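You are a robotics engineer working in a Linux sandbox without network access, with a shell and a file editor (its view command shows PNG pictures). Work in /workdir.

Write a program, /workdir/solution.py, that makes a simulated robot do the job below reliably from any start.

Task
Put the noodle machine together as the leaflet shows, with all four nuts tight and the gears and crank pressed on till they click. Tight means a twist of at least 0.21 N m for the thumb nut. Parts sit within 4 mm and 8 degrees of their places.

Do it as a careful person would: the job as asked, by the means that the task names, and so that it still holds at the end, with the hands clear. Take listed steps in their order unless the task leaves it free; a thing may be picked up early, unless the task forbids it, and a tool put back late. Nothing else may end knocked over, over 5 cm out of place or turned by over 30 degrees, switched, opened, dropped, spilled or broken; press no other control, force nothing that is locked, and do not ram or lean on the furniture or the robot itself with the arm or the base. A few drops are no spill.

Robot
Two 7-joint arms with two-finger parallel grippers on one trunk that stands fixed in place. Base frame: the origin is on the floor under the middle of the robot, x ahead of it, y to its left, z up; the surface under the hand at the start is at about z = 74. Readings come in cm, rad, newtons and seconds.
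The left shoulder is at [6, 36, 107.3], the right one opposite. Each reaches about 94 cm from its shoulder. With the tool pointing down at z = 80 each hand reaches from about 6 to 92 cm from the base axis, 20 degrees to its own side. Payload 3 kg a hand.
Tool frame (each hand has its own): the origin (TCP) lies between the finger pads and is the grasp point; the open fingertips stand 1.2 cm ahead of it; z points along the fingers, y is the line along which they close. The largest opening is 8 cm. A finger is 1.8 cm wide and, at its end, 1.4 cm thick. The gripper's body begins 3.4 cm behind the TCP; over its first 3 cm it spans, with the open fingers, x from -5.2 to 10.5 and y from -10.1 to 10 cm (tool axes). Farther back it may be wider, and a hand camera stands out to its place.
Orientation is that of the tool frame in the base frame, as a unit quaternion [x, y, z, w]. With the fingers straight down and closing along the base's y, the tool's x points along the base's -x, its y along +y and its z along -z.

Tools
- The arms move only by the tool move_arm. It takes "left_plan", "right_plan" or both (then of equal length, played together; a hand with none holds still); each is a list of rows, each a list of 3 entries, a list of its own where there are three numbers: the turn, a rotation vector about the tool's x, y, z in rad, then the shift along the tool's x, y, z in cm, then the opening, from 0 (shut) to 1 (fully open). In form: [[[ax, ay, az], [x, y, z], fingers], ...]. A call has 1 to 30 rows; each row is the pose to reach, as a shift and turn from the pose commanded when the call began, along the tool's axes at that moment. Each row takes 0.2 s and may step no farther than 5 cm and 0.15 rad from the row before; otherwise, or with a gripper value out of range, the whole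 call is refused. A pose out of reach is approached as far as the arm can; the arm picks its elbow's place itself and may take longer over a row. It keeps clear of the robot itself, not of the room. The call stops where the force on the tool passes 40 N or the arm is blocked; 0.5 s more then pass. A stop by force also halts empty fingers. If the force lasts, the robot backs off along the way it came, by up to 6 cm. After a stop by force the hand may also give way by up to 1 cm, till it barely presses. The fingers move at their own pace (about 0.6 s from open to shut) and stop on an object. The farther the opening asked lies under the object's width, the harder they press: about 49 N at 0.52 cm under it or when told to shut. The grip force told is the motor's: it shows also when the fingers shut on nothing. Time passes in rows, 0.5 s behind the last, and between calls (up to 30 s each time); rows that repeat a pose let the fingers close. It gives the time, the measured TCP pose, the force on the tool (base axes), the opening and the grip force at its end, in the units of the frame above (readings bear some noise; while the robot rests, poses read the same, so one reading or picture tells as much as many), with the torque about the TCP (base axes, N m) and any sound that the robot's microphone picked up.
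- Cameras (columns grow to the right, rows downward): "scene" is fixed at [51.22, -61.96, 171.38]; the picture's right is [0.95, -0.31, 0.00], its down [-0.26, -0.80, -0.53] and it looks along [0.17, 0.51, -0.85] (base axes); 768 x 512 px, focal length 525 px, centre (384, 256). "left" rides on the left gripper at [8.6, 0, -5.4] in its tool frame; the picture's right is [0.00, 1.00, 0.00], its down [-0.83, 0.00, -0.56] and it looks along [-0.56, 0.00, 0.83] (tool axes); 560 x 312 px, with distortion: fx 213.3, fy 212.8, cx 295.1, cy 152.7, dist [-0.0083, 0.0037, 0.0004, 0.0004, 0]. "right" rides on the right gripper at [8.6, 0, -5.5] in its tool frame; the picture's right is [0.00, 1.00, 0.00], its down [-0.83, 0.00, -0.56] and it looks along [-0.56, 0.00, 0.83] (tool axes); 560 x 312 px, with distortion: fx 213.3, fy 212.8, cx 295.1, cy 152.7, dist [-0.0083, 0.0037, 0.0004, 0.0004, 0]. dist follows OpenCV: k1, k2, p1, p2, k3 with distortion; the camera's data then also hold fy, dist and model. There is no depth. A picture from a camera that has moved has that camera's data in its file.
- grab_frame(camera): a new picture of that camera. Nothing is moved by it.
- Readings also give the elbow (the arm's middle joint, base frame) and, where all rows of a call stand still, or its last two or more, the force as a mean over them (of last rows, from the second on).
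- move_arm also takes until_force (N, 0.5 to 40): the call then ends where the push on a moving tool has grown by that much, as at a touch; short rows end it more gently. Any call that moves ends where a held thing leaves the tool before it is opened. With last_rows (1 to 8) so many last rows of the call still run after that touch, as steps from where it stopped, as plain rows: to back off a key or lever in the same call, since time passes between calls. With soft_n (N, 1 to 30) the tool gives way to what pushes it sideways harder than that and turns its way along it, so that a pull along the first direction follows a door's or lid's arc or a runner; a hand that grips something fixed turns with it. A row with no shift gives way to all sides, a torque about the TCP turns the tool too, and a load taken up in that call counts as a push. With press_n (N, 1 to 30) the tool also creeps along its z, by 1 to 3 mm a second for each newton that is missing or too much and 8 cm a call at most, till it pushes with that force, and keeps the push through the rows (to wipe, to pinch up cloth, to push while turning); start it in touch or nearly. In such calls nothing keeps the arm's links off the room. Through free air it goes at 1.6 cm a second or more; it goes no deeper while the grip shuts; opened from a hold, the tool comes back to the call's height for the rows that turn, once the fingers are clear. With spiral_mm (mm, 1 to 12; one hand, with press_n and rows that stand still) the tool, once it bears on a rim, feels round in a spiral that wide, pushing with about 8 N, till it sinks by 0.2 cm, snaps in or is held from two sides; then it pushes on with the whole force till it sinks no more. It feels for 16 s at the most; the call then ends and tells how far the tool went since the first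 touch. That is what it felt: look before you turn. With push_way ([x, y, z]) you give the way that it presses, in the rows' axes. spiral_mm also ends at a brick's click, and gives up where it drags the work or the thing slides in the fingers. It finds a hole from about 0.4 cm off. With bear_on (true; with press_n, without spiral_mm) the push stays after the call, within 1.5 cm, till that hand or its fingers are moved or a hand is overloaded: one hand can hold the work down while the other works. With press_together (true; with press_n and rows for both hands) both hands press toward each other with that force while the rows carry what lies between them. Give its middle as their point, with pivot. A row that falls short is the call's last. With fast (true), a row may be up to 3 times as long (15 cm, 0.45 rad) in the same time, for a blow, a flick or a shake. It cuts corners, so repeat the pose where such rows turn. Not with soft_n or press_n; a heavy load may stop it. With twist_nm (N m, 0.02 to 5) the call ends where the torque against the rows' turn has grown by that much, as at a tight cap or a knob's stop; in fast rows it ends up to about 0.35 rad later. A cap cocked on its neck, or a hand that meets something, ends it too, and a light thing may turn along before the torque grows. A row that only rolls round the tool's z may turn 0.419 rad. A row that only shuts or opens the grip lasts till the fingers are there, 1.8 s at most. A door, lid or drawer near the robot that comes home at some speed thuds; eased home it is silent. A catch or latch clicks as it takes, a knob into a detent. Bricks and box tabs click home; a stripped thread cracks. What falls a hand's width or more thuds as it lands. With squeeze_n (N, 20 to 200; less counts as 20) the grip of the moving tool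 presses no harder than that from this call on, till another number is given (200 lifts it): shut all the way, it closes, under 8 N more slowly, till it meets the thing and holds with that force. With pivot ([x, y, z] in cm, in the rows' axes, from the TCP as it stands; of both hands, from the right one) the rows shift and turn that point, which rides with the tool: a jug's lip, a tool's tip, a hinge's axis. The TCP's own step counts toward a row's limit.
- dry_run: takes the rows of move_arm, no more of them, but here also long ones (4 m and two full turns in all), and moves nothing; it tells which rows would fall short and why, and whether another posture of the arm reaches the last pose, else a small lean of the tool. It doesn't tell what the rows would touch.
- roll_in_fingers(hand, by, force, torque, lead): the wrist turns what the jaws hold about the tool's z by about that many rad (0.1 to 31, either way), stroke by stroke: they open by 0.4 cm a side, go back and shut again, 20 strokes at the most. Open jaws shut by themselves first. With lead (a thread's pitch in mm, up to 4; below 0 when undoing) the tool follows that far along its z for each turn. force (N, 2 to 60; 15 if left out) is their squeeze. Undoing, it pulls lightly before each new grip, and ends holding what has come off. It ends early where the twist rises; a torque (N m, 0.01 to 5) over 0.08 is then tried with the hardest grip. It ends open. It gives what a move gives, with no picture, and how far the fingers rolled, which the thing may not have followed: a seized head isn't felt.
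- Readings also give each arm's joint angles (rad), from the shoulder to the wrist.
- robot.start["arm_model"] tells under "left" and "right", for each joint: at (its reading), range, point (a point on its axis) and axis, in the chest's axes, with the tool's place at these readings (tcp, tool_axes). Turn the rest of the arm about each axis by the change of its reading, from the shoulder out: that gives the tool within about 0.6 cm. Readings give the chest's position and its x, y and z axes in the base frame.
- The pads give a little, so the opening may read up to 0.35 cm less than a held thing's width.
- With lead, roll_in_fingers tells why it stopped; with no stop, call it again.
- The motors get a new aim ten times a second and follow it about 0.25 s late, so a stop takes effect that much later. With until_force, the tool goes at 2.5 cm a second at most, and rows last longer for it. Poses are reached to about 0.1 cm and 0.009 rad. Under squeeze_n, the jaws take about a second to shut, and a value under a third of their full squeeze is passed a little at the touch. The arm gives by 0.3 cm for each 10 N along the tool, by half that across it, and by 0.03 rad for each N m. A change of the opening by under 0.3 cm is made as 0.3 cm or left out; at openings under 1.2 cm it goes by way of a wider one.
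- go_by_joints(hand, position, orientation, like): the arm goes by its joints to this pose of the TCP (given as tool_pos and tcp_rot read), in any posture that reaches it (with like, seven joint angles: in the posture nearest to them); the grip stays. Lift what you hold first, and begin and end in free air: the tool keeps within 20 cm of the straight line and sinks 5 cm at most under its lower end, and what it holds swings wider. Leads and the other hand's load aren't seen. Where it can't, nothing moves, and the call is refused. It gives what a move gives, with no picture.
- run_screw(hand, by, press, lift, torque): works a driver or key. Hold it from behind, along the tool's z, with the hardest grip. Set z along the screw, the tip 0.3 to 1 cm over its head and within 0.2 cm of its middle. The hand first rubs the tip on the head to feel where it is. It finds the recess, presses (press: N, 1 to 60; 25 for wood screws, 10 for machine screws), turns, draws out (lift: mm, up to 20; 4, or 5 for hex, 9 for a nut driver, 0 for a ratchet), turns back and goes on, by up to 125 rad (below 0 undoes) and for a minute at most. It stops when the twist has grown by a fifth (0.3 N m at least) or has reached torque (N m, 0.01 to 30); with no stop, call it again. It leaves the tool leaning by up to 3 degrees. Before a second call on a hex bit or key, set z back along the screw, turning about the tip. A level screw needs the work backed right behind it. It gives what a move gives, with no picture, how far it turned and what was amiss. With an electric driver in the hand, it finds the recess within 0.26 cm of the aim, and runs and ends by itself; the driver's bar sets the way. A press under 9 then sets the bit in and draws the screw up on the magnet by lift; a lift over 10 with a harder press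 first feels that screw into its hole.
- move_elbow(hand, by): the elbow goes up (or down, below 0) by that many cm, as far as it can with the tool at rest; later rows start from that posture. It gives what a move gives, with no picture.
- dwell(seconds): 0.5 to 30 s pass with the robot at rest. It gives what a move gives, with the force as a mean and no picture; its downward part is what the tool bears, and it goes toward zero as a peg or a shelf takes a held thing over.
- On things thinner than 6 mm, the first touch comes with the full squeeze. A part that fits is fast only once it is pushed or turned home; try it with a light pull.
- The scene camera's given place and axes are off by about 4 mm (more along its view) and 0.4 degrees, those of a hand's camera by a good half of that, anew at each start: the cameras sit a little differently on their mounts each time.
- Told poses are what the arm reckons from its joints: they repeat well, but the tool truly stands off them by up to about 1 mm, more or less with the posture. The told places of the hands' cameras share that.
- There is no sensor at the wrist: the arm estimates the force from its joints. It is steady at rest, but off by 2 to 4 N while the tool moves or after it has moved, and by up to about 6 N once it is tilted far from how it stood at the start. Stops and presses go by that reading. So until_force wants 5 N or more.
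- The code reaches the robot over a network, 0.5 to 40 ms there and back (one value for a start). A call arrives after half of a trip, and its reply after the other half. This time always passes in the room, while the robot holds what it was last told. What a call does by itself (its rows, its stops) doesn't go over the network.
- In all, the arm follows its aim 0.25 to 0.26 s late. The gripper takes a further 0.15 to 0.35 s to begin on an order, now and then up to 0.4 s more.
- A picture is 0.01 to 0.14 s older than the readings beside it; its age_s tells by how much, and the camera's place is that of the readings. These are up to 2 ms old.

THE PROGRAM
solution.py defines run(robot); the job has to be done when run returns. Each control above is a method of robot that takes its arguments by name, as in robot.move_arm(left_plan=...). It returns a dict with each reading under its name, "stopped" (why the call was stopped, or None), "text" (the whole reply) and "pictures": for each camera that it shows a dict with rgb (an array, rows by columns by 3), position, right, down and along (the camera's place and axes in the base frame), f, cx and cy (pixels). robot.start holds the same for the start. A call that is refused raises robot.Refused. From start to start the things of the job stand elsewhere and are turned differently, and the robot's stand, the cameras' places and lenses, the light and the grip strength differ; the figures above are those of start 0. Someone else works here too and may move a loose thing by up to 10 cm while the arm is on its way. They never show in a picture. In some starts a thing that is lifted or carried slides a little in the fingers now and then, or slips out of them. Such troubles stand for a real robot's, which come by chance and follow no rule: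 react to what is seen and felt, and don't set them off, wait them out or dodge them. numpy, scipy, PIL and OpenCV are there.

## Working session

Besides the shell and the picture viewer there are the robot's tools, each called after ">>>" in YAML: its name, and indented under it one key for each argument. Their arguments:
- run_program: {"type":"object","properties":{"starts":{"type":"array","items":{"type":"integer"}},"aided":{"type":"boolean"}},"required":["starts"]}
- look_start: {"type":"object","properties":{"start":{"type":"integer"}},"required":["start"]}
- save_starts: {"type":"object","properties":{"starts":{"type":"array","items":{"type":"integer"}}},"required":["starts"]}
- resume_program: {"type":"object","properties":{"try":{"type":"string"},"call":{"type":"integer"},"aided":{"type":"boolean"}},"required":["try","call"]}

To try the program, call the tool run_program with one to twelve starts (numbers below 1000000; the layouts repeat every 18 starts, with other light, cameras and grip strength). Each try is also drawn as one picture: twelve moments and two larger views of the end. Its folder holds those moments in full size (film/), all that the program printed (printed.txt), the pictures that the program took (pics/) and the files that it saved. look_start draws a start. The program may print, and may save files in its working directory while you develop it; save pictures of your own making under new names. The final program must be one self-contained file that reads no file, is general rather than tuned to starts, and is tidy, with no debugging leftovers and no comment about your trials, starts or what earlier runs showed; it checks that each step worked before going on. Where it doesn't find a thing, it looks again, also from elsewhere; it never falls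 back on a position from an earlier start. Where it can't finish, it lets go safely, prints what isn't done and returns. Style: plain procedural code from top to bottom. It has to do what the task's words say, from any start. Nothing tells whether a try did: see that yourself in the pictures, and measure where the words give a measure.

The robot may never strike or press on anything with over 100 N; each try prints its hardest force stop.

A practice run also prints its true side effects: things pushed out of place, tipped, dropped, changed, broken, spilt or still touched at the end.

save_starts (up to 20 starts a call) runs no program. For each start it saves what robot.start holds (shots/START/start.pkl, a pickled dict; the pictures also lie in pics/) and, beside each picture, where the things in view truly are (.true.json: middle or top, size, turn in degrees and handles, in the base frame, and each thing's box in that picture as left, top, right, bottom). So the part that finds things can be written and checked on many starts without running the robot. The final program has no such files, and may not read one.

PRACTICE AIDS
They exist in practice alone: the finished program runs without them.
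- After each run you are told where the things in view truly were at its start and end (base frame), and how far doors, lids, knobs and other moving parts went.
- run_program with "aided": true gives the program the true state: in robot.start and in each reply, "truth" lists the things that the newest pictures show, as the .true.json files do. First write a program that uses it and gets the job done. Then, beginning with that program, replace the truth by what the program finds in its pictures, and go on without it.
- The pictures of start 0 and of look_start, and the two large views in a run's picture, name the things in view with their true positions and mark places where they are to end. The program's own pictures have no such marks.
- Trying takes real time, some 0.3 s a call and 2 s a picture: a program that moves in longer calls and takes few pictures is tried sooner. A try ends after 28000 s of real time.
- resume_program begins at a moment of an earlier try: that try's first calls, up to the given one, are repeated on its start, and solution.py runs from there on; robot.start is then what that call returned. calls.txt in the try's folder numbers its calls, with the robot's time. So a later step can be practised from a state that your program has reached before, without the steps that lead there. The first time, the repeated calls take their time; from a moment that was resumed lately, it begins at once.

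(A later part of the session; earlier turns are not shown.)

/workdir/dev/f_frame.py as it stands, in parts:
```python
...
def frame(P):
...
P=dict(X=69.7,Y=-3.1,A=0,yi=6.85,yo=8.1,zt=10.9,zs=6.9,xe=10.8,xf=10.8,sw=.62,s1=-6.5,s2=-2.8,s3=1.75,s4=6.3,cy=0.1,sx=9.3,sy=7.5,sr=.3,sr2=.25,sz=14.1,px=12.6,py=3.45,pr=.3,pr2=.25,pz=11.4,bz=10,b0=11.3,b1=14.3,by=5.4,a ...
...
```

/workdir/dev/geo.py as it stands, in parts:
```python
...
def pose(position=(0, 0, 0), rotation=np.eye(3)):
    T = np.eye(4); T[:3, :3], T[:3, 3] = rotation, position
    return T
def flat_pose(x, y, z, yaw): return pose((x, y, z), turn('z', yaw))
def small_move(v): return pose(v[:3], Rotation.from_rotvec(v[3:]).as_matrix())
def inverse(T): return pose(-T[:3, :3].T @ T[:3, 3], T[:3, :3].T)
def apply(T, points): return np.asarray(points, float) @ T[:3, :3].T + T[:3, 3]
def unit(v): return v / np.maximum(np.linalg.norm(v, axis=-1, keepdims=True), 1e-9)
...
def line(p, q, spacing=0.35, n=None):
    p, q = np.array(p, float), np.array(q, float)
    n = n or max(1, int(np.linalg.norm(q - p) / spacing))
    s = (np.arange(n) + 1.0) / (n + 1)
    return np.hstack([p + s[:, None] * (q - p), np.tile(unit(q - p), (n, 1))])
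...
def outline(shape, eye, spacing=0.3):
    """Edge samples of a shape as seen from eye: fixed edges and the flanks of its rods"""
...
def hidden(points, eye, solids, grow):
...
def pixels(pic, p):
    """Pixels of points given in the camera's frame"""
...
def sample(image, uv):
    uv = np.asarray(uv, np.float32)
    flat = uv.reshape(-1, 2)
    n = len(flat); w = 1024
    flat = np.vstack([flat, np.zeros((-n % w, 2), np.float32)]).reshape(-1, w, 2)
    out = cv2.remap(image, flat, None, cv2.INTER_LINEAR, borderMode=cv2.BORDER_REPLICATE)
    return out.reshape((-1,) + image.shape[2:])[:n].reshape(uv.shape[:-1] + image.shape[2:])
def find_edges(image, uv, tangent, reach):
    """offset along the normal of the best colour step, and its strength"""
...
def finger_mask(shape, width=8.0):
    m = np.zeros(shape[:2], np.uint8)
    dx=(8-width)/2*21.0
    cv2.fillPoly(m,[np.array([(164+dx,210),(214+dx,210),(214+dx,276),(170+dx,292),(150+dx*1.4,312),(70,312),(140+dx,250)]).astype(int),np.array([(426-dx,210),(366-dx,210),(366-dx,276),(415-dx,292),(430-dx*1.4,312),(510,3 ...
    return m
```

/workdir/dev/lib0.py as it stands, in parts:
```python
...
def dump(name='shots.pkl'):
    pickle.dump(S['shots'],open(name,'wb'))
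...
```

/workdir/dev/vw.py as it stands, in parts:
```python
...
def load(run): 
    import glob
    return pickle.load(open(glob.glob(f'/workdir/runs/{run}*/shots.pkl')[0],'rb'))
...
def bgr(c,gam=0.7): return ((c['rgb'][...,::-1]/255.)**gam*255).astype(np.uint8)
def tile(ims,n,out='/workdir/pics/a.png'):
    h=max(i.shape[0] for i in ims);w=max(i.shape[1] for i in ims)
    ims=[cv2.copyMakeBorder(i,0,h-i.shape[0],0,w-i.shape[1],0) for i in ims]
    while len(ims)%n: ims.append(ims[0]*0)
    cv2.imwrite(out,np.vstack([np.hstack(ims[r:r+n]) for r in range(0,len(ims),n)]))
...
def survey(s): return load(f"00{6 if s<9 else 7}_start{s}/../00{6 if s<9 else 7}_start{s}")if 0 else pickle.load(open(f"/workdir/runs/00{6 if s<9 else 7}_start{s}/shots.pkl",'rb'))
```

View /workdir/pics/a.png

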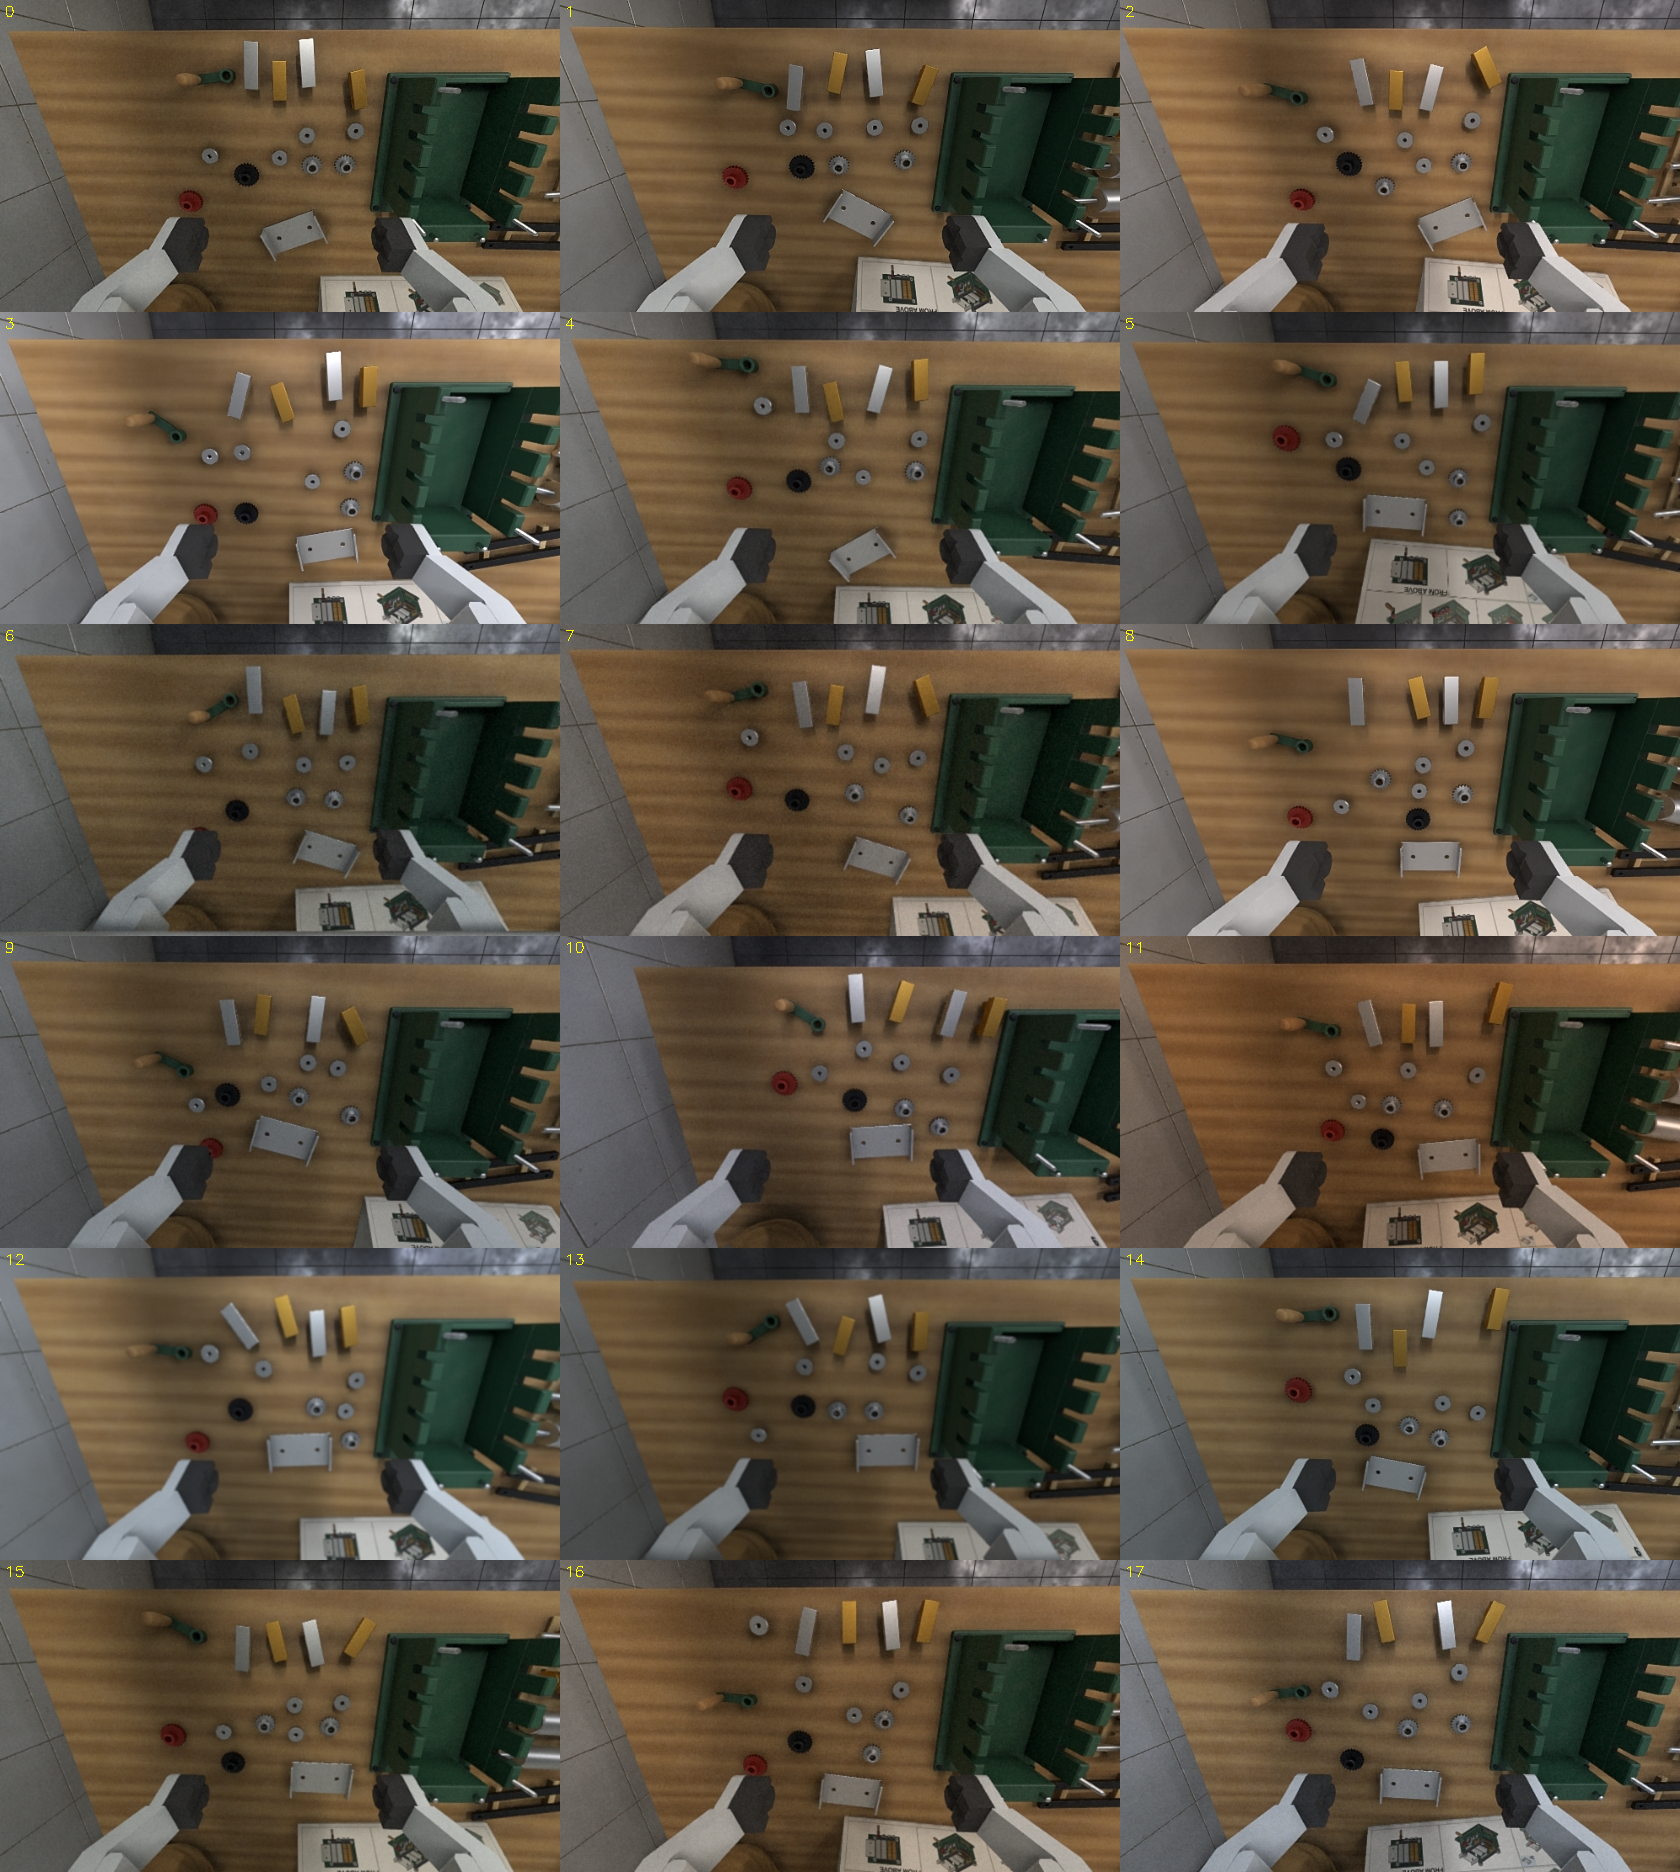

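```bash
cd /workdir/dev; cat > fitdim.py <<'E'
from geo import *
from vw import load,tile,lab,bgr,survey
def mkpic(c,key='',id=0):
    p=dict(c);p['img']=c['rgb'].astype(np.float32);p['key']=key+c['cam'][0];p['id']=f'v{key}_{id}'
    Rm=np.c_[c['right'],c['down'],c['along']];u,_,v=np.linalg.svd(Rm)
    p['T']=pose(c['position'],u@v);p['mask']=finger_mask(c['rgb'].shape,c.get('width',8));p['toolT']=pose(*c['tool']);return p
MK=('tx','ty','tz','rx','ry','rz')
class Rec(dict):
    def __init__(s,d): super().__init__(d);s.used=set()
    def __getitem__(s,k): s.used.add(k);return super().get(k,0.)
def campose(pic,P,intool=False):
    h=pic['key'];T=pic['T']@small_move(np.array([P[h+k] for k in MK])*[1,1,1,.01,.01,.01])
    if not intool: T[:3,3]+=[P[pic['id']+k] for k in 'xyz']
    return T
def run(items,P,sig,reaches=(5,4,3,2.5,2,2,1.5,1.5),show=None,P0=None):
    """items: (pic, shapefn(P), posefn(P) or None for the tool)"""
    keys=list(sig);P0=dict(P if P0 is None else P0);P=dict(P);ix={k:i for i,k in enumerate(keys)}
    for k in keys: P.setdefault(k,0.);P0.setdefault(k,0.)
    def geom(it,P):
        pic,fn,pf=it;C=inverse(campose(pic,P,pf is None))@(pic['toolT'] if pf is None else pf(P))
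        q=dict(pic);h=pic['key'];q['f']=pic['f']*(1+P[h+'f']/100);q['fy']=pic['fy']*(1+P[h+'f']/100);q['cx']=pic['cx']+P[h+'cx'];q['cy']=pic['cy']+P[h+'cy']
        return C,q
    for reach in reaches:
        shapes={};obs=[];blocks=[]
        for _,fn,_ in items:
            if fn in shapes: continue
            R=Rec(P);s=fn(R);shapes[fn]=(s,{k:fn(Rec({**P,k:P[k]+1e-4})) for k in R.used if k in ix})
        for it in items:
            shape,ds=shapes[it[1]];R=Rec(P);C,q=geom(it,R);eye=inverse(C)[:3,3];e=outline(shape,eye);uv=pixels(q,apply(C,e[:,:3]))
            t=pixels(q,apply(C,e[:,:3]+0.01*e[:,3:]))-uv;ln=np.linalg.norm(t,axis=1)/0.01;t=unit(t)
            ok=(uv[:,0]>5)&(uv[:,0]<554)&(uv[:,1]>5)&(uv[:,1]<306)&(apply(C,e[:,:3])[:,2]>3)&(ln>2)
            ok&=~hidden(e[:,:3],eye,shape['solids'],-0.03)
            if it[2] is not None: ok&=sample(q['mask'],uv)==0
            n,o,s=find_edges(q['img'],uv,t,reach);ok2=ok&(s>5);tg=uv+n*o[:,None]
            obs.append((ok2,n,tg,np.minimum(s/20,1),ok,uv));J={}
            for k in R.used:
                if k in ix:
                    C2,q2=geom(it,Rec({**P,k:P[k]+1e-4}));J[k]=((pixels(q2,apply(C2,e[:,:3]))-uv)*n).sum(1)[ok2]/1e-4
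            for k,s2 in ds.items():
                e2=outline(s2,eye) if s2.get('flanks')!=[] and any(not all(np.array_equal(x,y) for x,y in zip(a,b)) for a,b in zip(s2.get('flanks',()),shape.get('flanks',()))) else np.vstack([s2['edges'],e[len(s2['edges']):]])
                J[k]=J.get(k,0)+((pixels(q,apply(C,e2[:,:3]))-uv)*n).sum(1)[ok2]/1e-4
            if J: blocks.append((np.array([ix[k] for k in J]),np.array(list(J.values())).T,-o[ok2],np.minimum(s/20,1)[ok2]))
        L=np.array([1/sig[k]**2 for k in keys]);x0=np.array([P[k]-P0[k] for k in keys]);dx=np.zeros(len(keys))
        for _ in range(6):
            H=np.diag(L);g=L*x0
            for i,J,r,w0 in blocks:
                w=w0/(1+((r+J@dx[i])/(0.25*reach))**2);H[np.ix_(i,i)]+=J.T@(J*w[:,None]);g[i]+=J.T@(w*r)
            dx=-np.linalg.solve(H,g)
        for k,d in zip(keys,dx): P[k]+=d
    sd=np.sqrt(np.diag(np.linalg.inv(H)));r=np.concatenate([b[2] for b in blocks])
    if show is not None:
        print('n',len(r),'median',np.median(np.abs(r)).round(3))
        print(' '.join(f'{k}={P[k]:.3f}({sd[ix[k]]:.2f})' for k in show if k in ix))
    return P,obs
def draw(items,obs,s=2,crop=True,pad=12):
    ims={}
    for it,(ok,n,tg,w,vis,uv) in zip(items,obs):
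        pic=it[0]
        if id(pic) not in ims: ims[id(pic)]=(cv2.resize(bgr(pic),None,fx=s,fy=s,interpolation=cv2.INTER_CUBIC),[])
        im,bb=ims[id(pic)]
        for p,g,t in zip(uv[vis],ok[vis],tg[vis]):
            cv2.circle(im,tuple(((p+.5)*s-.5).round().astype(int)),1,(0,0,255) if not g else (0,255,0) if np.linalg.norm(p-t)<.6 else (255,0,255),-1);bb.append(p)
    out=[]
    for im,bb in ims.values():
        if crop and len(bb):
            lo=np.maximum(np.min(bb,0)-pad,0)*s;hi=(np.max(bb,0)+pad)*s;im=im[int(lo[1]):int(hi[1]),int(lo[0]):int(hi[0])]
        out.append(im)
    return out
def mountsig(key):
    return {key+k:(.25 if k[0]=='t' else .45) for k in MK}
E
sed -i 's/^sh=load.*//; s/    return dict(edges=np.vstack(E),solids=Sd,flanks=F),flat_pose.*/    return dict(edges=np.vstack(E),solids=Sd,flanks=F)/; /^if __name__/,$d' f_frame.py
cat > f_all.py <<'E'
from f_frame import *
PF={k:v for k,v in pickle.load(open('P005.pkl','rb')).items() if k in P and k not in 'XYA'}
def finger(P):
    E=[];a,zt,z0=P['fa'],P['fzt'],P['fz0']
    for s in(-1,1):
        E+=[line((a,s*4.3,zt),(a,s*5.35,zt),n=6),line((a,s*P['fyb'],z0),(a,s*P['fyb'],zt),n=6),line((a,s*P['fyo'],z0+.1),(a,s*P['fyo'],zt),n=6),
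            line((-P['fa2'],s*4.3,z0),(-P['fa2'],s*5.0,z0),n=4),line((-a,s*P['fyc'],z0),(a,s*P['fyc'],z0),n=6),
            line((a,s*P['f1'],z0-.2),(a,s*P['f2'],-3.2),n=8),line((-a,s*P['f3'],z0-.2),(-a,s*P['f4'],-3.2),n=8)]
    return dict(edges=np.vstack(E),solids=[],flanks=[])
PG=dict(fa=.9,fzt=1.15,fz0=-1.0,fyb=5.05,fyo=5.45,fa2=.9,fyc=5.0,f1=5.75,f2=7.0,f3=5.1,f4=6.2)
if __name__=='__main__':
    from vw import ray
    c=mkpic(survey(0)[0]);print((inverse(c['toolT'])@c['T']).round(3))
    c=mkpic(survey(5)[0]);print((inverse(c['toolT'])@c['T']).round(3))
    c=mkpic(survey(5)[10]);print((inverse(c['toolT'])@c['T']).round(3))
    P5=Rec(pickle.load(open('P005.pkl','rb')));c=mkpic(load('005')[11]);C=inverse(c['toolT'])@campose(c,P5,True)
    for n,(u,v),x in [('tip out',(405,103),.9),('tip padborder',(480,105),.9),('pad corner',(375,292),.9),('back out',(295,292),.9),('slant0',(275,297),.9),('slant1',(0,497),.9),('far pad',(472,432),-.9),('far pad in',(585,430),-.9),('far slant',(262,670),-.9)]:
        u=100+(u+.5)/6-.5;v=200+(v+.5)/6-.5;d=C[:3,:3]@[(u-c['cx'])/c['f'],(v-c['cy'])/c['fy'],1];print(n,(C[:3,3]+d*(x-C[0,3])/d[0]).round(2))
E
python3 f_all.py
```

```text
[[ 3.000e-03 -8.280e-01 -5.610e-01  8.545e+00]
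 [ 1.000e+00  2.000e-03  3.000e-03  2.000e-02]
 [-1.000e-03 -5.610e-01  8.280e-01 -5.409e+00]
 [ 0.000e+00  0.000e+00  0.000e+00  1.000e+00]]
[[-0.000e+00 -8.280e-01 -5.610e-01  8.529e+00]
 [ 1.000e+00 -1.000e-03 -0.000e+00 -2.200e-02]
 [-0.000e+00 -5.610e-01  8.280e-01 -5.410e+00]
 [ 0.000e+00  0.000e+00  0.000e+00  1.000e+00]]
[[ 0.000e+00 -8.280e-01 -5.610e-01  8.573e+00]
 [ 1.000e+00 -1.000e-03  2.000e-03 -3.100e-02]
 [-2.000e-03 -5.610e-01  8.280e-01 -5.525e+00]
 [ 0.000e+00  0.000e+00  0.000e+00  1.000e+00]]
tip out [ 0.9  -5.38  1.22]
tip padborder [ 0.9  -4.82  1.21]
pad corner [ 0.9  -4.83 -0.27]
back out [ 0.9  -5.34 -0.27]
slant0 [ 0.9  -5.45 -0.31]
slant1 [ 0.9  -6.29 -1.51]
far pad [-0.9  -4.77 -0.25]
far pad in [-0.9  -3.96 -0.24]
far slant [-0.9  -5.42 -1.71]
```

```bash
cd /workdir/dev; cat > t5.py <<'E'
from fitdim import *
np.set_printoptions(suppress=True,linewidth=200)
for s in (0,5,9):
    X=[]
    for c in survey(s):
        c=mkpic(c);T=inverse(c['toolT'])@c['T'];X.append(np.r_[T[:3,3],np.degrees(np.arctan2(-T[0,2],T[2,2]))])
    X=np.array(X);print(X.T.round(2))
E
python3 t5.py
```

```text
[[ 8.54  8.55  8.57  8.58  8.62  8.55  8.54  8.51  8.62  8.56  8.55  8.54  8.57  8.52  8.56  8.57  8.6   8.5 ]
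 [ 0.02  0.02  0.02  0.06  0.05  0.04  0.06  0.01  0.    0.05  0.06  0.07  0.07  0.09  0.08  0.08  0.01 -0.01]
 [-5.41 -5.43 -5.39 -5.42 -5.39 -5.38 -5.39 -5.4  -5.38 -5.49 -5.51 -5.5  -5.49 -5.5  -5.51 -5.47 -5.53 -5.52]
 [34.15 34.18 34.25 34.32 34.27 34.22 34.19 34.27 34.23 34.2  34.1  34.15 34.28 34.22 34.26 34.22 34.12 34.25]]
[[ 8.53  8.53  8.54  8.55  8.56  8.56  8.53  8.61  8.51  8.6   8.57  8.57  8.62  8.56  8.57  8.61  8.49  8.62]
 [-0.02 -0.02 -0.04 -0.04 -0.03 -0.05 -0.07  0.01 -0.04 -0.05 -0.03 -0.06 -0.05 -0.04 -0.09 -0.06  0.01  0.  ]
 [-5.41 -5.45 -5.44 -5.4  -5.4  -5.38 -5.41 -5.45 -5.41 -5.47 -5.52 -5.52 -5.5  -5.51 -5.48 -5.47 -5.46 -5.48]
 [34.14 34.17 34.15 34.14 34.16 34.21 34.17 34.29 34.11 34.22 34.15 34.27 34.13 34.15 34.2  34.13 34.16 34.31]]
[[ 8.63  8.58  8.6   8.59  8.61  8.58  8.6   8.63  8.57  8.68  8.68  8.64  8.68  8.62  8.68  8.66  8.54  8.61]
 [-0.02 -0.01 -0.04  0.   -0.02 -0.03 -0.01  0.03 -0.05  0.02  0.    0.01 -0.01  0.02 -0.    0.02 -0.1   0.08]
 [-5.36 -5.39 -5.38 -5.39 -5.41 -5.36 -5.39 -5.4  -5.39 -5.49 -5.49 -5.51 -5.5  -5.54 -5.46 -5.45 -5.53 -5.52]
 [34.35 34.25 34.28 34.31 34.26 34.22 34.24 34.26 34.21 34.28 34.35 34.27 34.26 34.24 34.28 34.28 34.12 34.18]]
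```

```bash
cd /workdir/dev; python3 - <<'E'
s=open('f_all.py').read()
s=s[:s.index('def finger')]+'''
def finger(P):
    E=[];a,zt,z0=P['fa'],P['fzt'],P['fz0']
    for s in(-1,1):
        E+=[line((a,s*4.2,zt),(a,s*5.3,zt),n=6),line((a,s*P['fyb'],z0),(a,s*P['fyb'],zt),n=6),line((a,s*P['fyo'],z0+.1),(a,s*P['fyo'],zt),n=6),
            line((-P['fa2'],s*4.05,z0),(-P['fa2'],s*4.75,z0),n=4),line((-a,s*P['fyc'],z0),(a,s*P['fyc'],z0),n=6),
            line((a,s*P['f1'],-.3),(a,s*P['f2'],-1.5),n=8),line((-a,s*P['f3'],-.3),(-a,s*P['f4'],-1.5),n=8)]
    return dict(edges=np.vstack(E),solids=[],flanks=[])
PG=dict(fa=.9,fzt=1.21,fz0=-.26,fyb=4.82,fyo=5.36,fa2=.9,fyc=4.78,f1=5.44,f2=6.28,f3=4.8,f4=5.33)
NOM={'r':np.array([8.565,0,-5.40]),'l':np.array([8.585,0,-5.50])}
RN=np.array([[0,-.8271,-.5621],[1,0,0],[0,-.5621,.8271]]);RN/=np.linalg.norm(RN,axis=0)
def mk(c,key,i,mode='cam'):
    p=mkpic(c,key,i);N=pose(NOM[c['cam'][0]],RN);Tt=p['T']@inverse(N)
    if mode=='tool': Tt[:3,3]=c['tool'][0];p['T']=Tt@N
    p['toolT']=Tt;return p
def fpose(k): return lambda P: flat_pose(P[k+'X'],P[k+'Y'],TABLE,P[k+'A'])
if __name__=='__main__':
    import sys
    mode=sys.argv[1]
    P={**PF,**PG};items=[];sig={};ALL={}
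    for s in range(18):
        k=f's{s}';pics=[mk(c,k,i,mode) for i,c in enumerate(survey(s))]
        fi=[(pics[i],finger,None) for i in(1,2,7,10,11,16)];fp=fpose(k);fr=[(pics[i],frame,fp) for i in(3,4,5,6,7,8,12,13,14,15,16,17)]
        sg={**mountsig(k+'l'),**mountsig(k+'r')}
        Q,_=run(fi,P,sg,(10,8,6,4,3))
        # coarse frame: green silhouette
        best=None;c=pics[3];r,g,b=c['img'].transpose(2,0,1);gm=((g>1.15*r)&(g>b)).astype(np.float32);gm=cv2.GaussianBlur(gm,(0,0),1.5)
        XX,YY=np.meshgrid(np.arange(60,80,.25),np.arange(-12,14,.25));e=frame(Rec(P))['edges'][::3,:3];C=inverse(campose(c,Rec(Q)))
        gx=np.hypot(cv2.Sobel(gm,-1,1,0),cv2.Sobel(gm,-1,0,1))
        sc=sample(gx,pixels(c,apply(C,e[None]+np.c_[XX.ravel(),YY.ravel(),np.full(XX.size,74)][:,None]))).sum(1);j=sc.argmax()
        Q[k+'X'],Q[k+'Y'],Q[k+'A']=XX.ravel()[j],YY.ravel()[j],0;sg.update({k+'X':1,k+'Y':1,k+'A':3})
        Q,o=run(fi+fr,Q,sg,(6,4,3,2),P0={**Q,**{m:0 for m in sg if m[-2:] in MK}})
        print(s,[round(Q[m],2) for m in sg],flush=True);P.update(Q);sig.update(sg);items+=fi+fr
        for it in fr:
            for a in 'xyz': sig[it[0]['id']+a]=.03
    dims=[k for k in list(PF)+list(PG) if k!='fa']
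    sig.update({k:.3 for k in dims})
    P,obs=run(items,P,sig,(2.5,2,2,1.5,1.5),show=dims,P0={k:v for k,v in P.items() if k[-2:] not in MK})
    print('view offs rms',np.std([P[k] for k in sig if k[0]=='v']))
    for h in 'lr': print(h,[(round(np.mean([P[f's{s}{h}{k}'] for s in range(18)]),3),round(np.std([P[f's{s}{h}{k}'] for s in range(18)]),3)) for k in MK])
    pickle.dump(P,open(f'Pall_{mode}.pkl','wb'))
'''
open('f_all.py','w').write(s)
E
export OMP_NUM_THREADS=1; (time python3 f_all.py cam > o1.txt) 2>&1 | grep real & python3 f_all.py tool > o2.txt; wait; sed 's/np.float64//g; s/[()]/ /g; s/  */ /g' o1.txt; tail -5 o2.txt | sed 's/np.float64//g'
```

```text
real	1m53.666s
0 [ -0.2 , -0.18 , 0.2 , -0.21 , -0.25 , 0.26 , 0.25 , -0.21 , 0.42 , -0.07 , 0.09 , -0.08 , 69.59 , -2.94 , -0.05 ]
1 [ 0.02 , 0.13 , 0.85 , 0.49 , -0.03 , 0.39 , -0.14 , -0.0 , 0.6 , 0.39 , 0.07 , 0.08 , 69.56 , -2.94 , -0.26 ]
2 [ 0.04 , 0.04 , 0.38 , 0.1 , 0.05 , 0.32 , 0.05 , -0.32 , 0.71 , 0.32 , 0.51 , 0.14 , 69.57 , -3.13 , -0.08 ]
3 [ -0.03 , -0.04 , 0.22 , -0.49 , 0.13 , 0.21 , -0.19 , -0.0 , 0.51 , -0.73 , -0.0 , 0.37 , 69.64 , -2.98 , -0.17 ]
4 [ 0.15 , 0.05 , -0.08 , -0.21 , -0.14 , -0.37 , -0.11 , -0.15 , 0.48 , -0.04 , 0.29 , -0.29 , 69.53 , -2.98 , 0.0 ]
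5 [ -0.02 , 0.03 , 0.04 , -0.14 , 0.08 , 0.17 , 0.04 , -0.1 , -0.1 , 0.04 , 0.22 , -0.02 , 69.56 , -3.05 , -0.14 ]
6 [ 0.05 , -0.06 , 0.53 , -0.53 , -0.12 , -0.03 , -0.07 , 0.09 , -0.33 , -0.23 , 0.09 , 0.33 , 69.62 , -3.02 , -0.12 ]
7 [ -0.11 , -0.03 , 0.52 , 0.32 , 0.84 , -0.65 , -0.03 , 0.12 , 0.41 , -0.26 , 0.48 , -0.26 , 69.54 , -3.03 , 0.06 ]
8 [ 0.04 , -0.04 , 0.14 , -0.34 , 0.14 , 0.31 , -0.13 , 0.02 , 1.08 , -0.03 , 0.0 , 0.32 , 69.63 , -3.03 , -0.16 ]
9 [ 0.14 , -0.09 , 0.25 , -0.71 , 0.28 , -0.13 , 0.07 , 0.16 , 0.43 , -0.03 , 0.07 , -0.01 , 69.54 , -3.0 , -0.18 ]
10 [ 0.01 , -0.26 , 0.04 , -0.35 , 0.47 , 0.05 , 0.14 , -0.08 , 0.17 , -0.01 , 0.77 , -0.46 , 69.55 , 6.92 , 0.32 ]
11 [ 0.09 , -0.01 , 0.25 , 0.45 , -0.02 , 0.22 , 0.33 , -0.1 , 0.59 , -0.28 , -0.14 , 0.11 , 69.62 , -2.92 , -0.14 ]
12 [ 0.01 , -0.05 , -0.17 , -0.43 , 0.35 , 0.06 , -0.06 , 0.03 , 0.38 , -0.17 , -1.1 , 0.7 , 69.62 , -3.0 , -0.1 ]
13 [ 0.42 , -0.19 , 0.02 , -0.32 , -0.28 , 0.07 , 0.16 , -0.03 , -0.29 , 0.43 , -0.25 , 0.38 , 69.65 , -3.06 , -0.28 ]
14 [ 0.19 , -0.02 , 0.35 , -0.31 , 0.1 , 0.05 , 0.09 , 0.04 , 0.04 , 0.17 , 0.07 , 0.86 , 69.52 , -3.01 , -0.39 ]
15 [ -0.35 , -0.09 , 0.25 , 0.55 , 0.72 , -3.21 , 0.25 , -0.07 , 0.37 , 0.08 , 0.21 , -0.01 , 69.54 , -3.0 , -0.04 ]
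16 [ 0.24 , -0.09 , 0.32 , -0.29 , 0.36 , 0.35 , -0.2 , 0.03 , 0.76 , 0.27 , 0.42 , 0.32 , 69.6 , -2.92 , -0.11 ]
17 [ 0.09 , 0.15 , 0.05 , 0.27 , -0.19 , 0.37 , -0.01 , -0.14 , 0.23 , -0.32 , 0.18 , 0.01 , 69.62 , -2.98 , -0.11 ]
n 108486 median 0.219
yi=6.807 0.00 yo=8.157 0.01 zt=10.881 0.01 zs=6.878 0.01 xe=10.634 0.01 xf=10.670 0.01 sw=0.646 0.00 s1=-6.655 0.00 s2=-2.957 0.00 s3=1.586 0.00 s4=6.177 0.00 cy=0.106 0.00 sx=9.289 0.01 sy=7.473 0.00 sr=0.293 0.00 sr2=0.193 0.00 sz=13.975 0.01 px=12.567 0.01 py=3.493 0.00 pr=0.380 0.00 pr2=0.383 0.00 pz=11.234 0.01 bz=9.741 0.01 b0=10.983 0.01 b1=14.250 0.01 by=5.430 0.00 a0=-11.526 0.01 a1=14.941 0.01 ay=9.792 0.01 fzt=0.984 0.01 fz0=-0.533 0.03 fyb=4.919 0.01 fyo=5.411 0.01 fa2=0.815 0.05 fyc=4.804 0.03 f1=5.370 0.01 f2=6.207 0.01 f3=4.665 0.01 f4=5.281 0.01 
view offs rms 0.026450876524464113
l [ 0.044 , 0.124 , 0.027 , 0.107 , -0.016 , 0.265 , -0.213 , 0.263 , 0.172 , 0.237 , -0.047 , 0.265 ]
r [ -0.002 , 0.16 , 0.043 , 0.12 , 0.114 , 0.359 , -0.115 , 0.216 , 0.139 , 0.304 , -0.016 , 0.222 ]
n 108719 median 0.216
yi=6.805(0.00) yo=8.155(0.00) zt=10.881(0.01) zs=6.878(0.01) xe=10.632(0.01) xf=10.667(0.01) sw=0.646(0.00) s1=-6.654(0.00) s2=-2.956(0.00) s3=1.585(0.00) s4=6.176(0.00) cy=0.107(0.00) sx=9.287(0.01) sy=7.471(0.00) sr=0.294(0.00) sr2=0.193(0.00) sz=13.974(0.01) px=12.563(0.01) py=3.491(0.00) pr=0.380(0.00) pr2=0.383(0.00) pz=11.234(0.01) bz=9.742(0.01) b0=10.979(0.01) b1=14.246(0.01) by=5.428(0.00) a0=-11.523(0.01) a1=14.939(0.01) ay=9.793(0.01) fzt=0.966(0.01) fz0=-0.567(0.03) fyb=4.910(0.01) fyo=5.401(0.01) fa2=0.775(0.05) fyc=4.775(0.03) f1=5.340(0.01) f2=6.190(0.01) f3=4.653(0.01) f4=5.266(0.01)
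view offs rms 0.023126604252472198
l [((0.051), (0.123)), ((0.041), (0.107)), ((0.001), (0.28)), ((-0.229), (0.267)), ((0.161), (0.205)), ((-0.014), (0.181))]
r [((-0.005), (0.159)), ((0.059), (0.12)), ((0.116), (0.357)), ((-0.104), (0.205)), ((0.161), (0.29)), ((-0.025), (0.226))]
```

```bash
cd /workdir/dev; cat > f_all2.py <<'E'
from f_all import *
P=pickle.load(open('Pall_tool.pkl','rb'));items=[];sig={}
SS=[0,1,2,3,6,8,13,16]
P.update(PG)
for s in SS:
    k=f's{s}';pics=[mk(c,k,i,'tool') for i,c in enumerate(survey(s))]
    fi=[(pics[i],finger,None) for i in(1,2,10,11)];fp=fpose(k);fr=[(pics[i],frame,fp) for i in(3,4,5,6,7,8,12,13,14,15,16,17)]
    sig.update({**mountsig(k+'l'),**mountsig(k+'r'),k+'X':1,k+'Y':1,k+'A':3});items+=fr
    for h in 'lr': sig.update({k+h+'f':1,k+h+'cx':2,k+h+'cy':2})
    for it in fr:
        for a in 'xyz': sig[it[0]['id']+a]=.03
dims=list(PF);sig.update({k:.3 for k in dims})
P,obs=run(items,P,sig,(2,1.5,1.5),show=dims,P0={k:v for k,v in P.items() if k[-2:] not in MK and k[0]!='v'})
print('view offs rms',np.std([P[k] for k in sig if k[0]=='v']))
for s in SS:
    for h in 'lr': print(s,h,*[f"{P[f's{s}{h}{k}']:.2f}" for k in MK+('f','cx','cy')],*[f"{P[f's{s}{k}']:.2f}" for k in 'XYA'])
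P=pickle.load(open('Pall_tool.pkl','rb'));its=[(mk(survey(s)[i],f's{s}',i,'tool'),finger,None) for s,i in((0,1),(1,10),(8,2))]
_,o=run(its,P,{'zz':1,'fa':1e-6},(2,));tile(draw(its,o,4),1)
E
python3 f_all2.py
```

```text
n 44452 median 0.203
yi=6.833(0.01) yo=8.186(0.01) zt=10.928(0.01) zs=6.923(0.01) xe=10.682(0.01) xf=10.709(0.01) sw=0.648(0.00) s1=-6.676(0.01) s2=-2.964(0.00) s3=1.595(0.00) s4=6.203(0.01) cy=0.105(0.00) sx=9.317(0.01) sy=7.497(0.01) sr=0.294(0.00) sr2=0.193(0.00) sz=14.027(0.01) px=12.616(0.02) py=3.505(0.01) pr=0.387(0.01) pr2=0.385(0.01) pz=11.283(0.01) bz=9.764(0.02) b0=11.039(0.02) b1=14.328(0.02) by=5.453(0.01) a0=-11.577(0.01) a1=15.037(0.02) ay=9.838(0.01)
view offs rms 0.020126320808310314
0 l -0.21 -0.13 -0.10 -0.25 -0.40 0.27 -0.38 -0.49 -0.75 69.62 -3.04 -0.07
0 r 0.24 -0.10 0.09 0.12 -0.04 0.02 -0.32 -0.39 -0.55 69.62 -3.04 -0.07
1 l -0.01 0.18 0.54 0.49 -0.25 0.20 -0.23 -0.71 -0.56 69.64 -3.03 -0.17
1 r -0.18 0.11 0.33 0.48 -0.07 -0.12 -0.26 -0.45 -0.56 69.64 -3.03 -0.17
2 l 0.03 0.08 0.14 0.13 -0.20 0.44 -0.43 -0.96 -0.95 69.62 -3.05 -0.15
2 r 0.09 -0.27 0.46 0.07 0.47 0.27 -0.31 -0.49 -0.46 69.62 -3.05 -0.15
3 l -0.01 0.07 -0.12 -0.32 -0.25 0.11 -0.32 -0.90 -0.41 69.58 -2.97 -0.16
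3 r -0.22 0.10 0.20 -0.19 0.16 0.43 -0.45 -0.39 -1.02 69.58 -2.97 -0.16
6 l 0.06 0.03 0.19 -0.24 -0.39 -0.03 -0.13 -0.53 -0.75 69.63 -3.02 -0.11
6 r -0.08 0.17 -0.60 -0.06 0.02 0.27 -0.56 -0.46 -0.77 69.63 -3.02 -0.11
8 l 0.05 0.03 -0.15 0.01 -0.39 0.27 -0.44 -0.86 -0.91 69.60 -3.05 -0.16
8 r -0.15 0.12 0.80 0.05 -0.20 0.21 -0.27 -0.54 -0.54 69.60 -3.05 -0.16
13 l 0.34 -0.11 -0.28 -0.19 -0.40 -0.12 -0.35 -0.92 -0.76 69.62 -3.03 -0.15
13 r 0.11 0.03 -0.53 0.35 -0.18 0.15 -0.63 -0.48 -0.35 69.62 -3.03 -0.15
16 l 0.20 -0.00 -0.01 -0.34 0.13 0.37 -0.38 -1.05 -0.56 69.64 -3.01 -0.12
16 r -0.21 0.12 0.48 0.26 0.13 0.26 -0.32 -0.52 -0.51 69.64 -3.01 -0.12
```

View /workdir/pics/a.png

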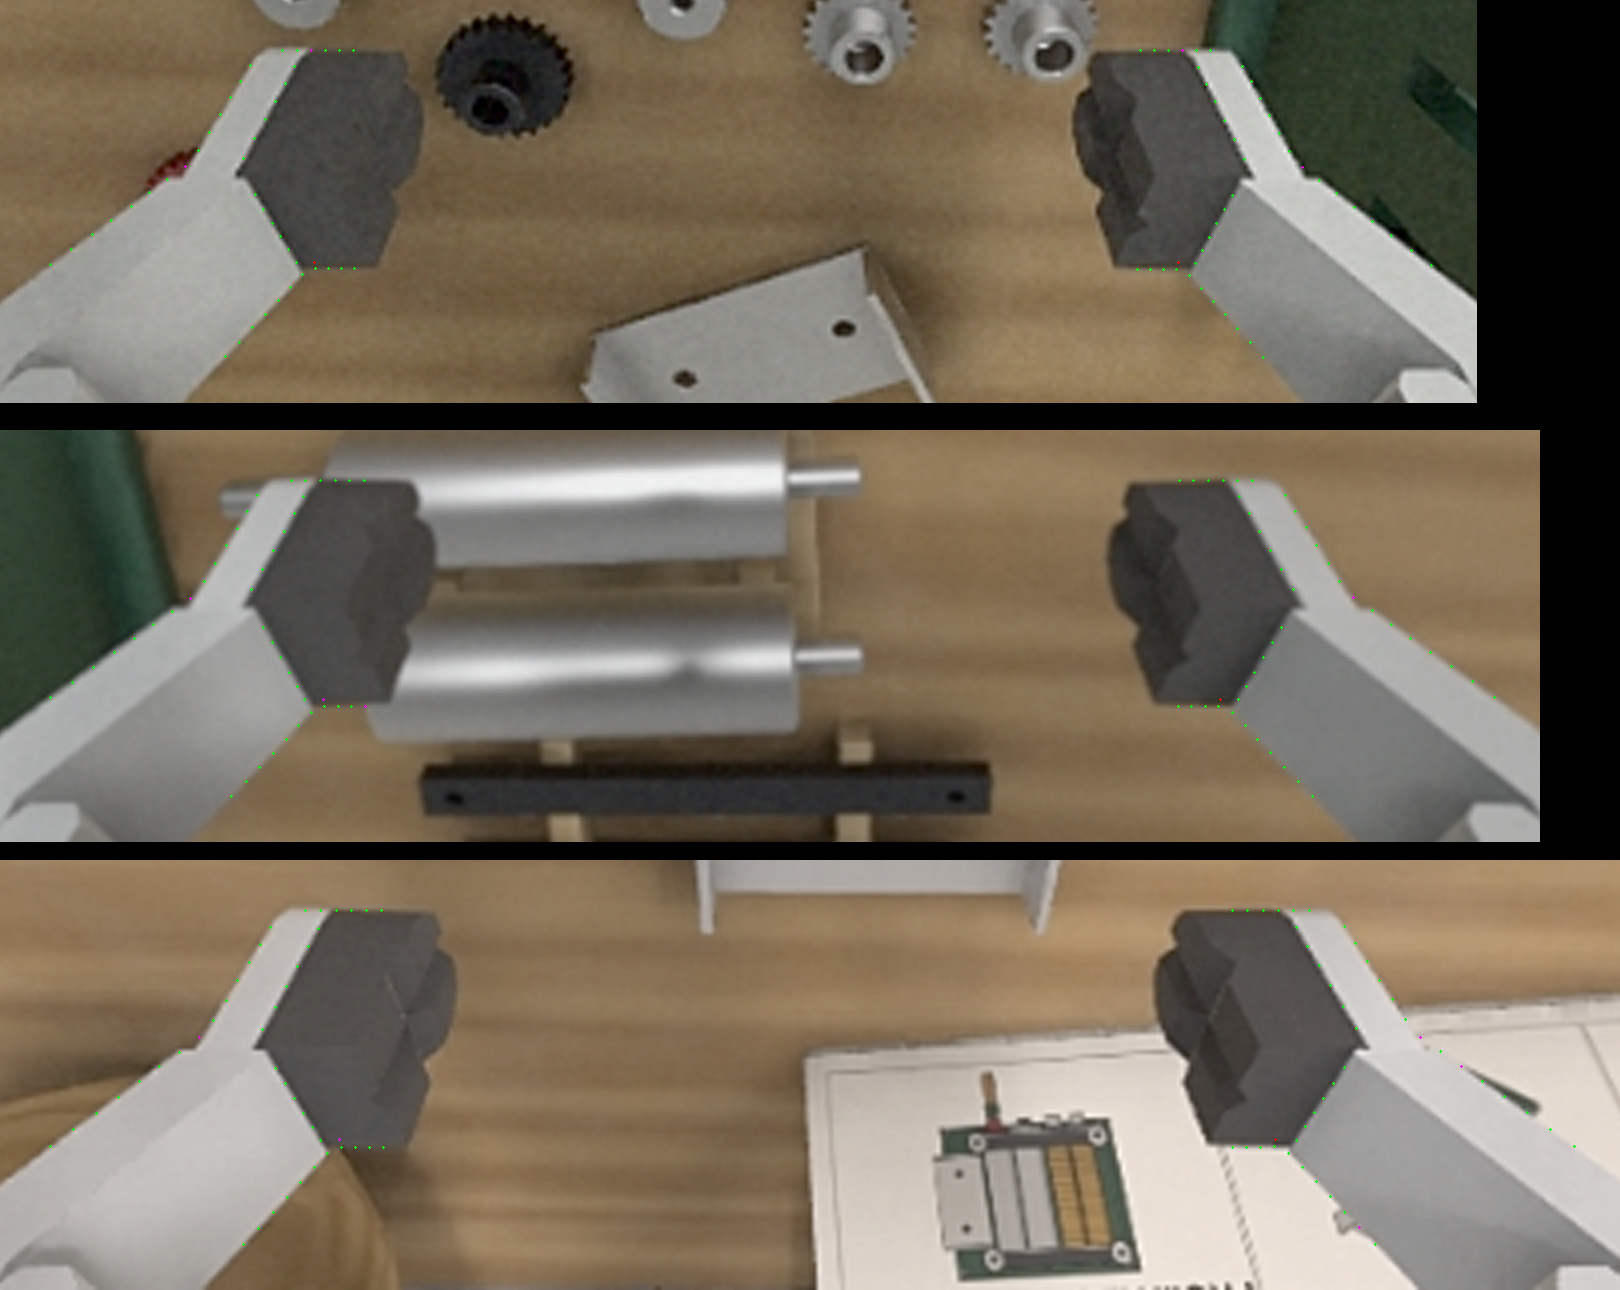

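```bash
cd /workdir/dev
cat > t3.py <<'E'
from vw import *
sh=load('005')
def z(i,x0,x1,y0,y1,s=4):
    return cv2.resize(bgr(sh[i],.6)[y0:y1,x0:x1],None,fx=s,fy=s,interpolation=cv2.INTER_CUBIC)
tile([z(7,60,260,60,215),z(8,190,390,20,175),z(14,260,460,60,215),z(9,170,420,50,215,3.2)],2)
E
python3 t3.py
```

```text
(no output)
```

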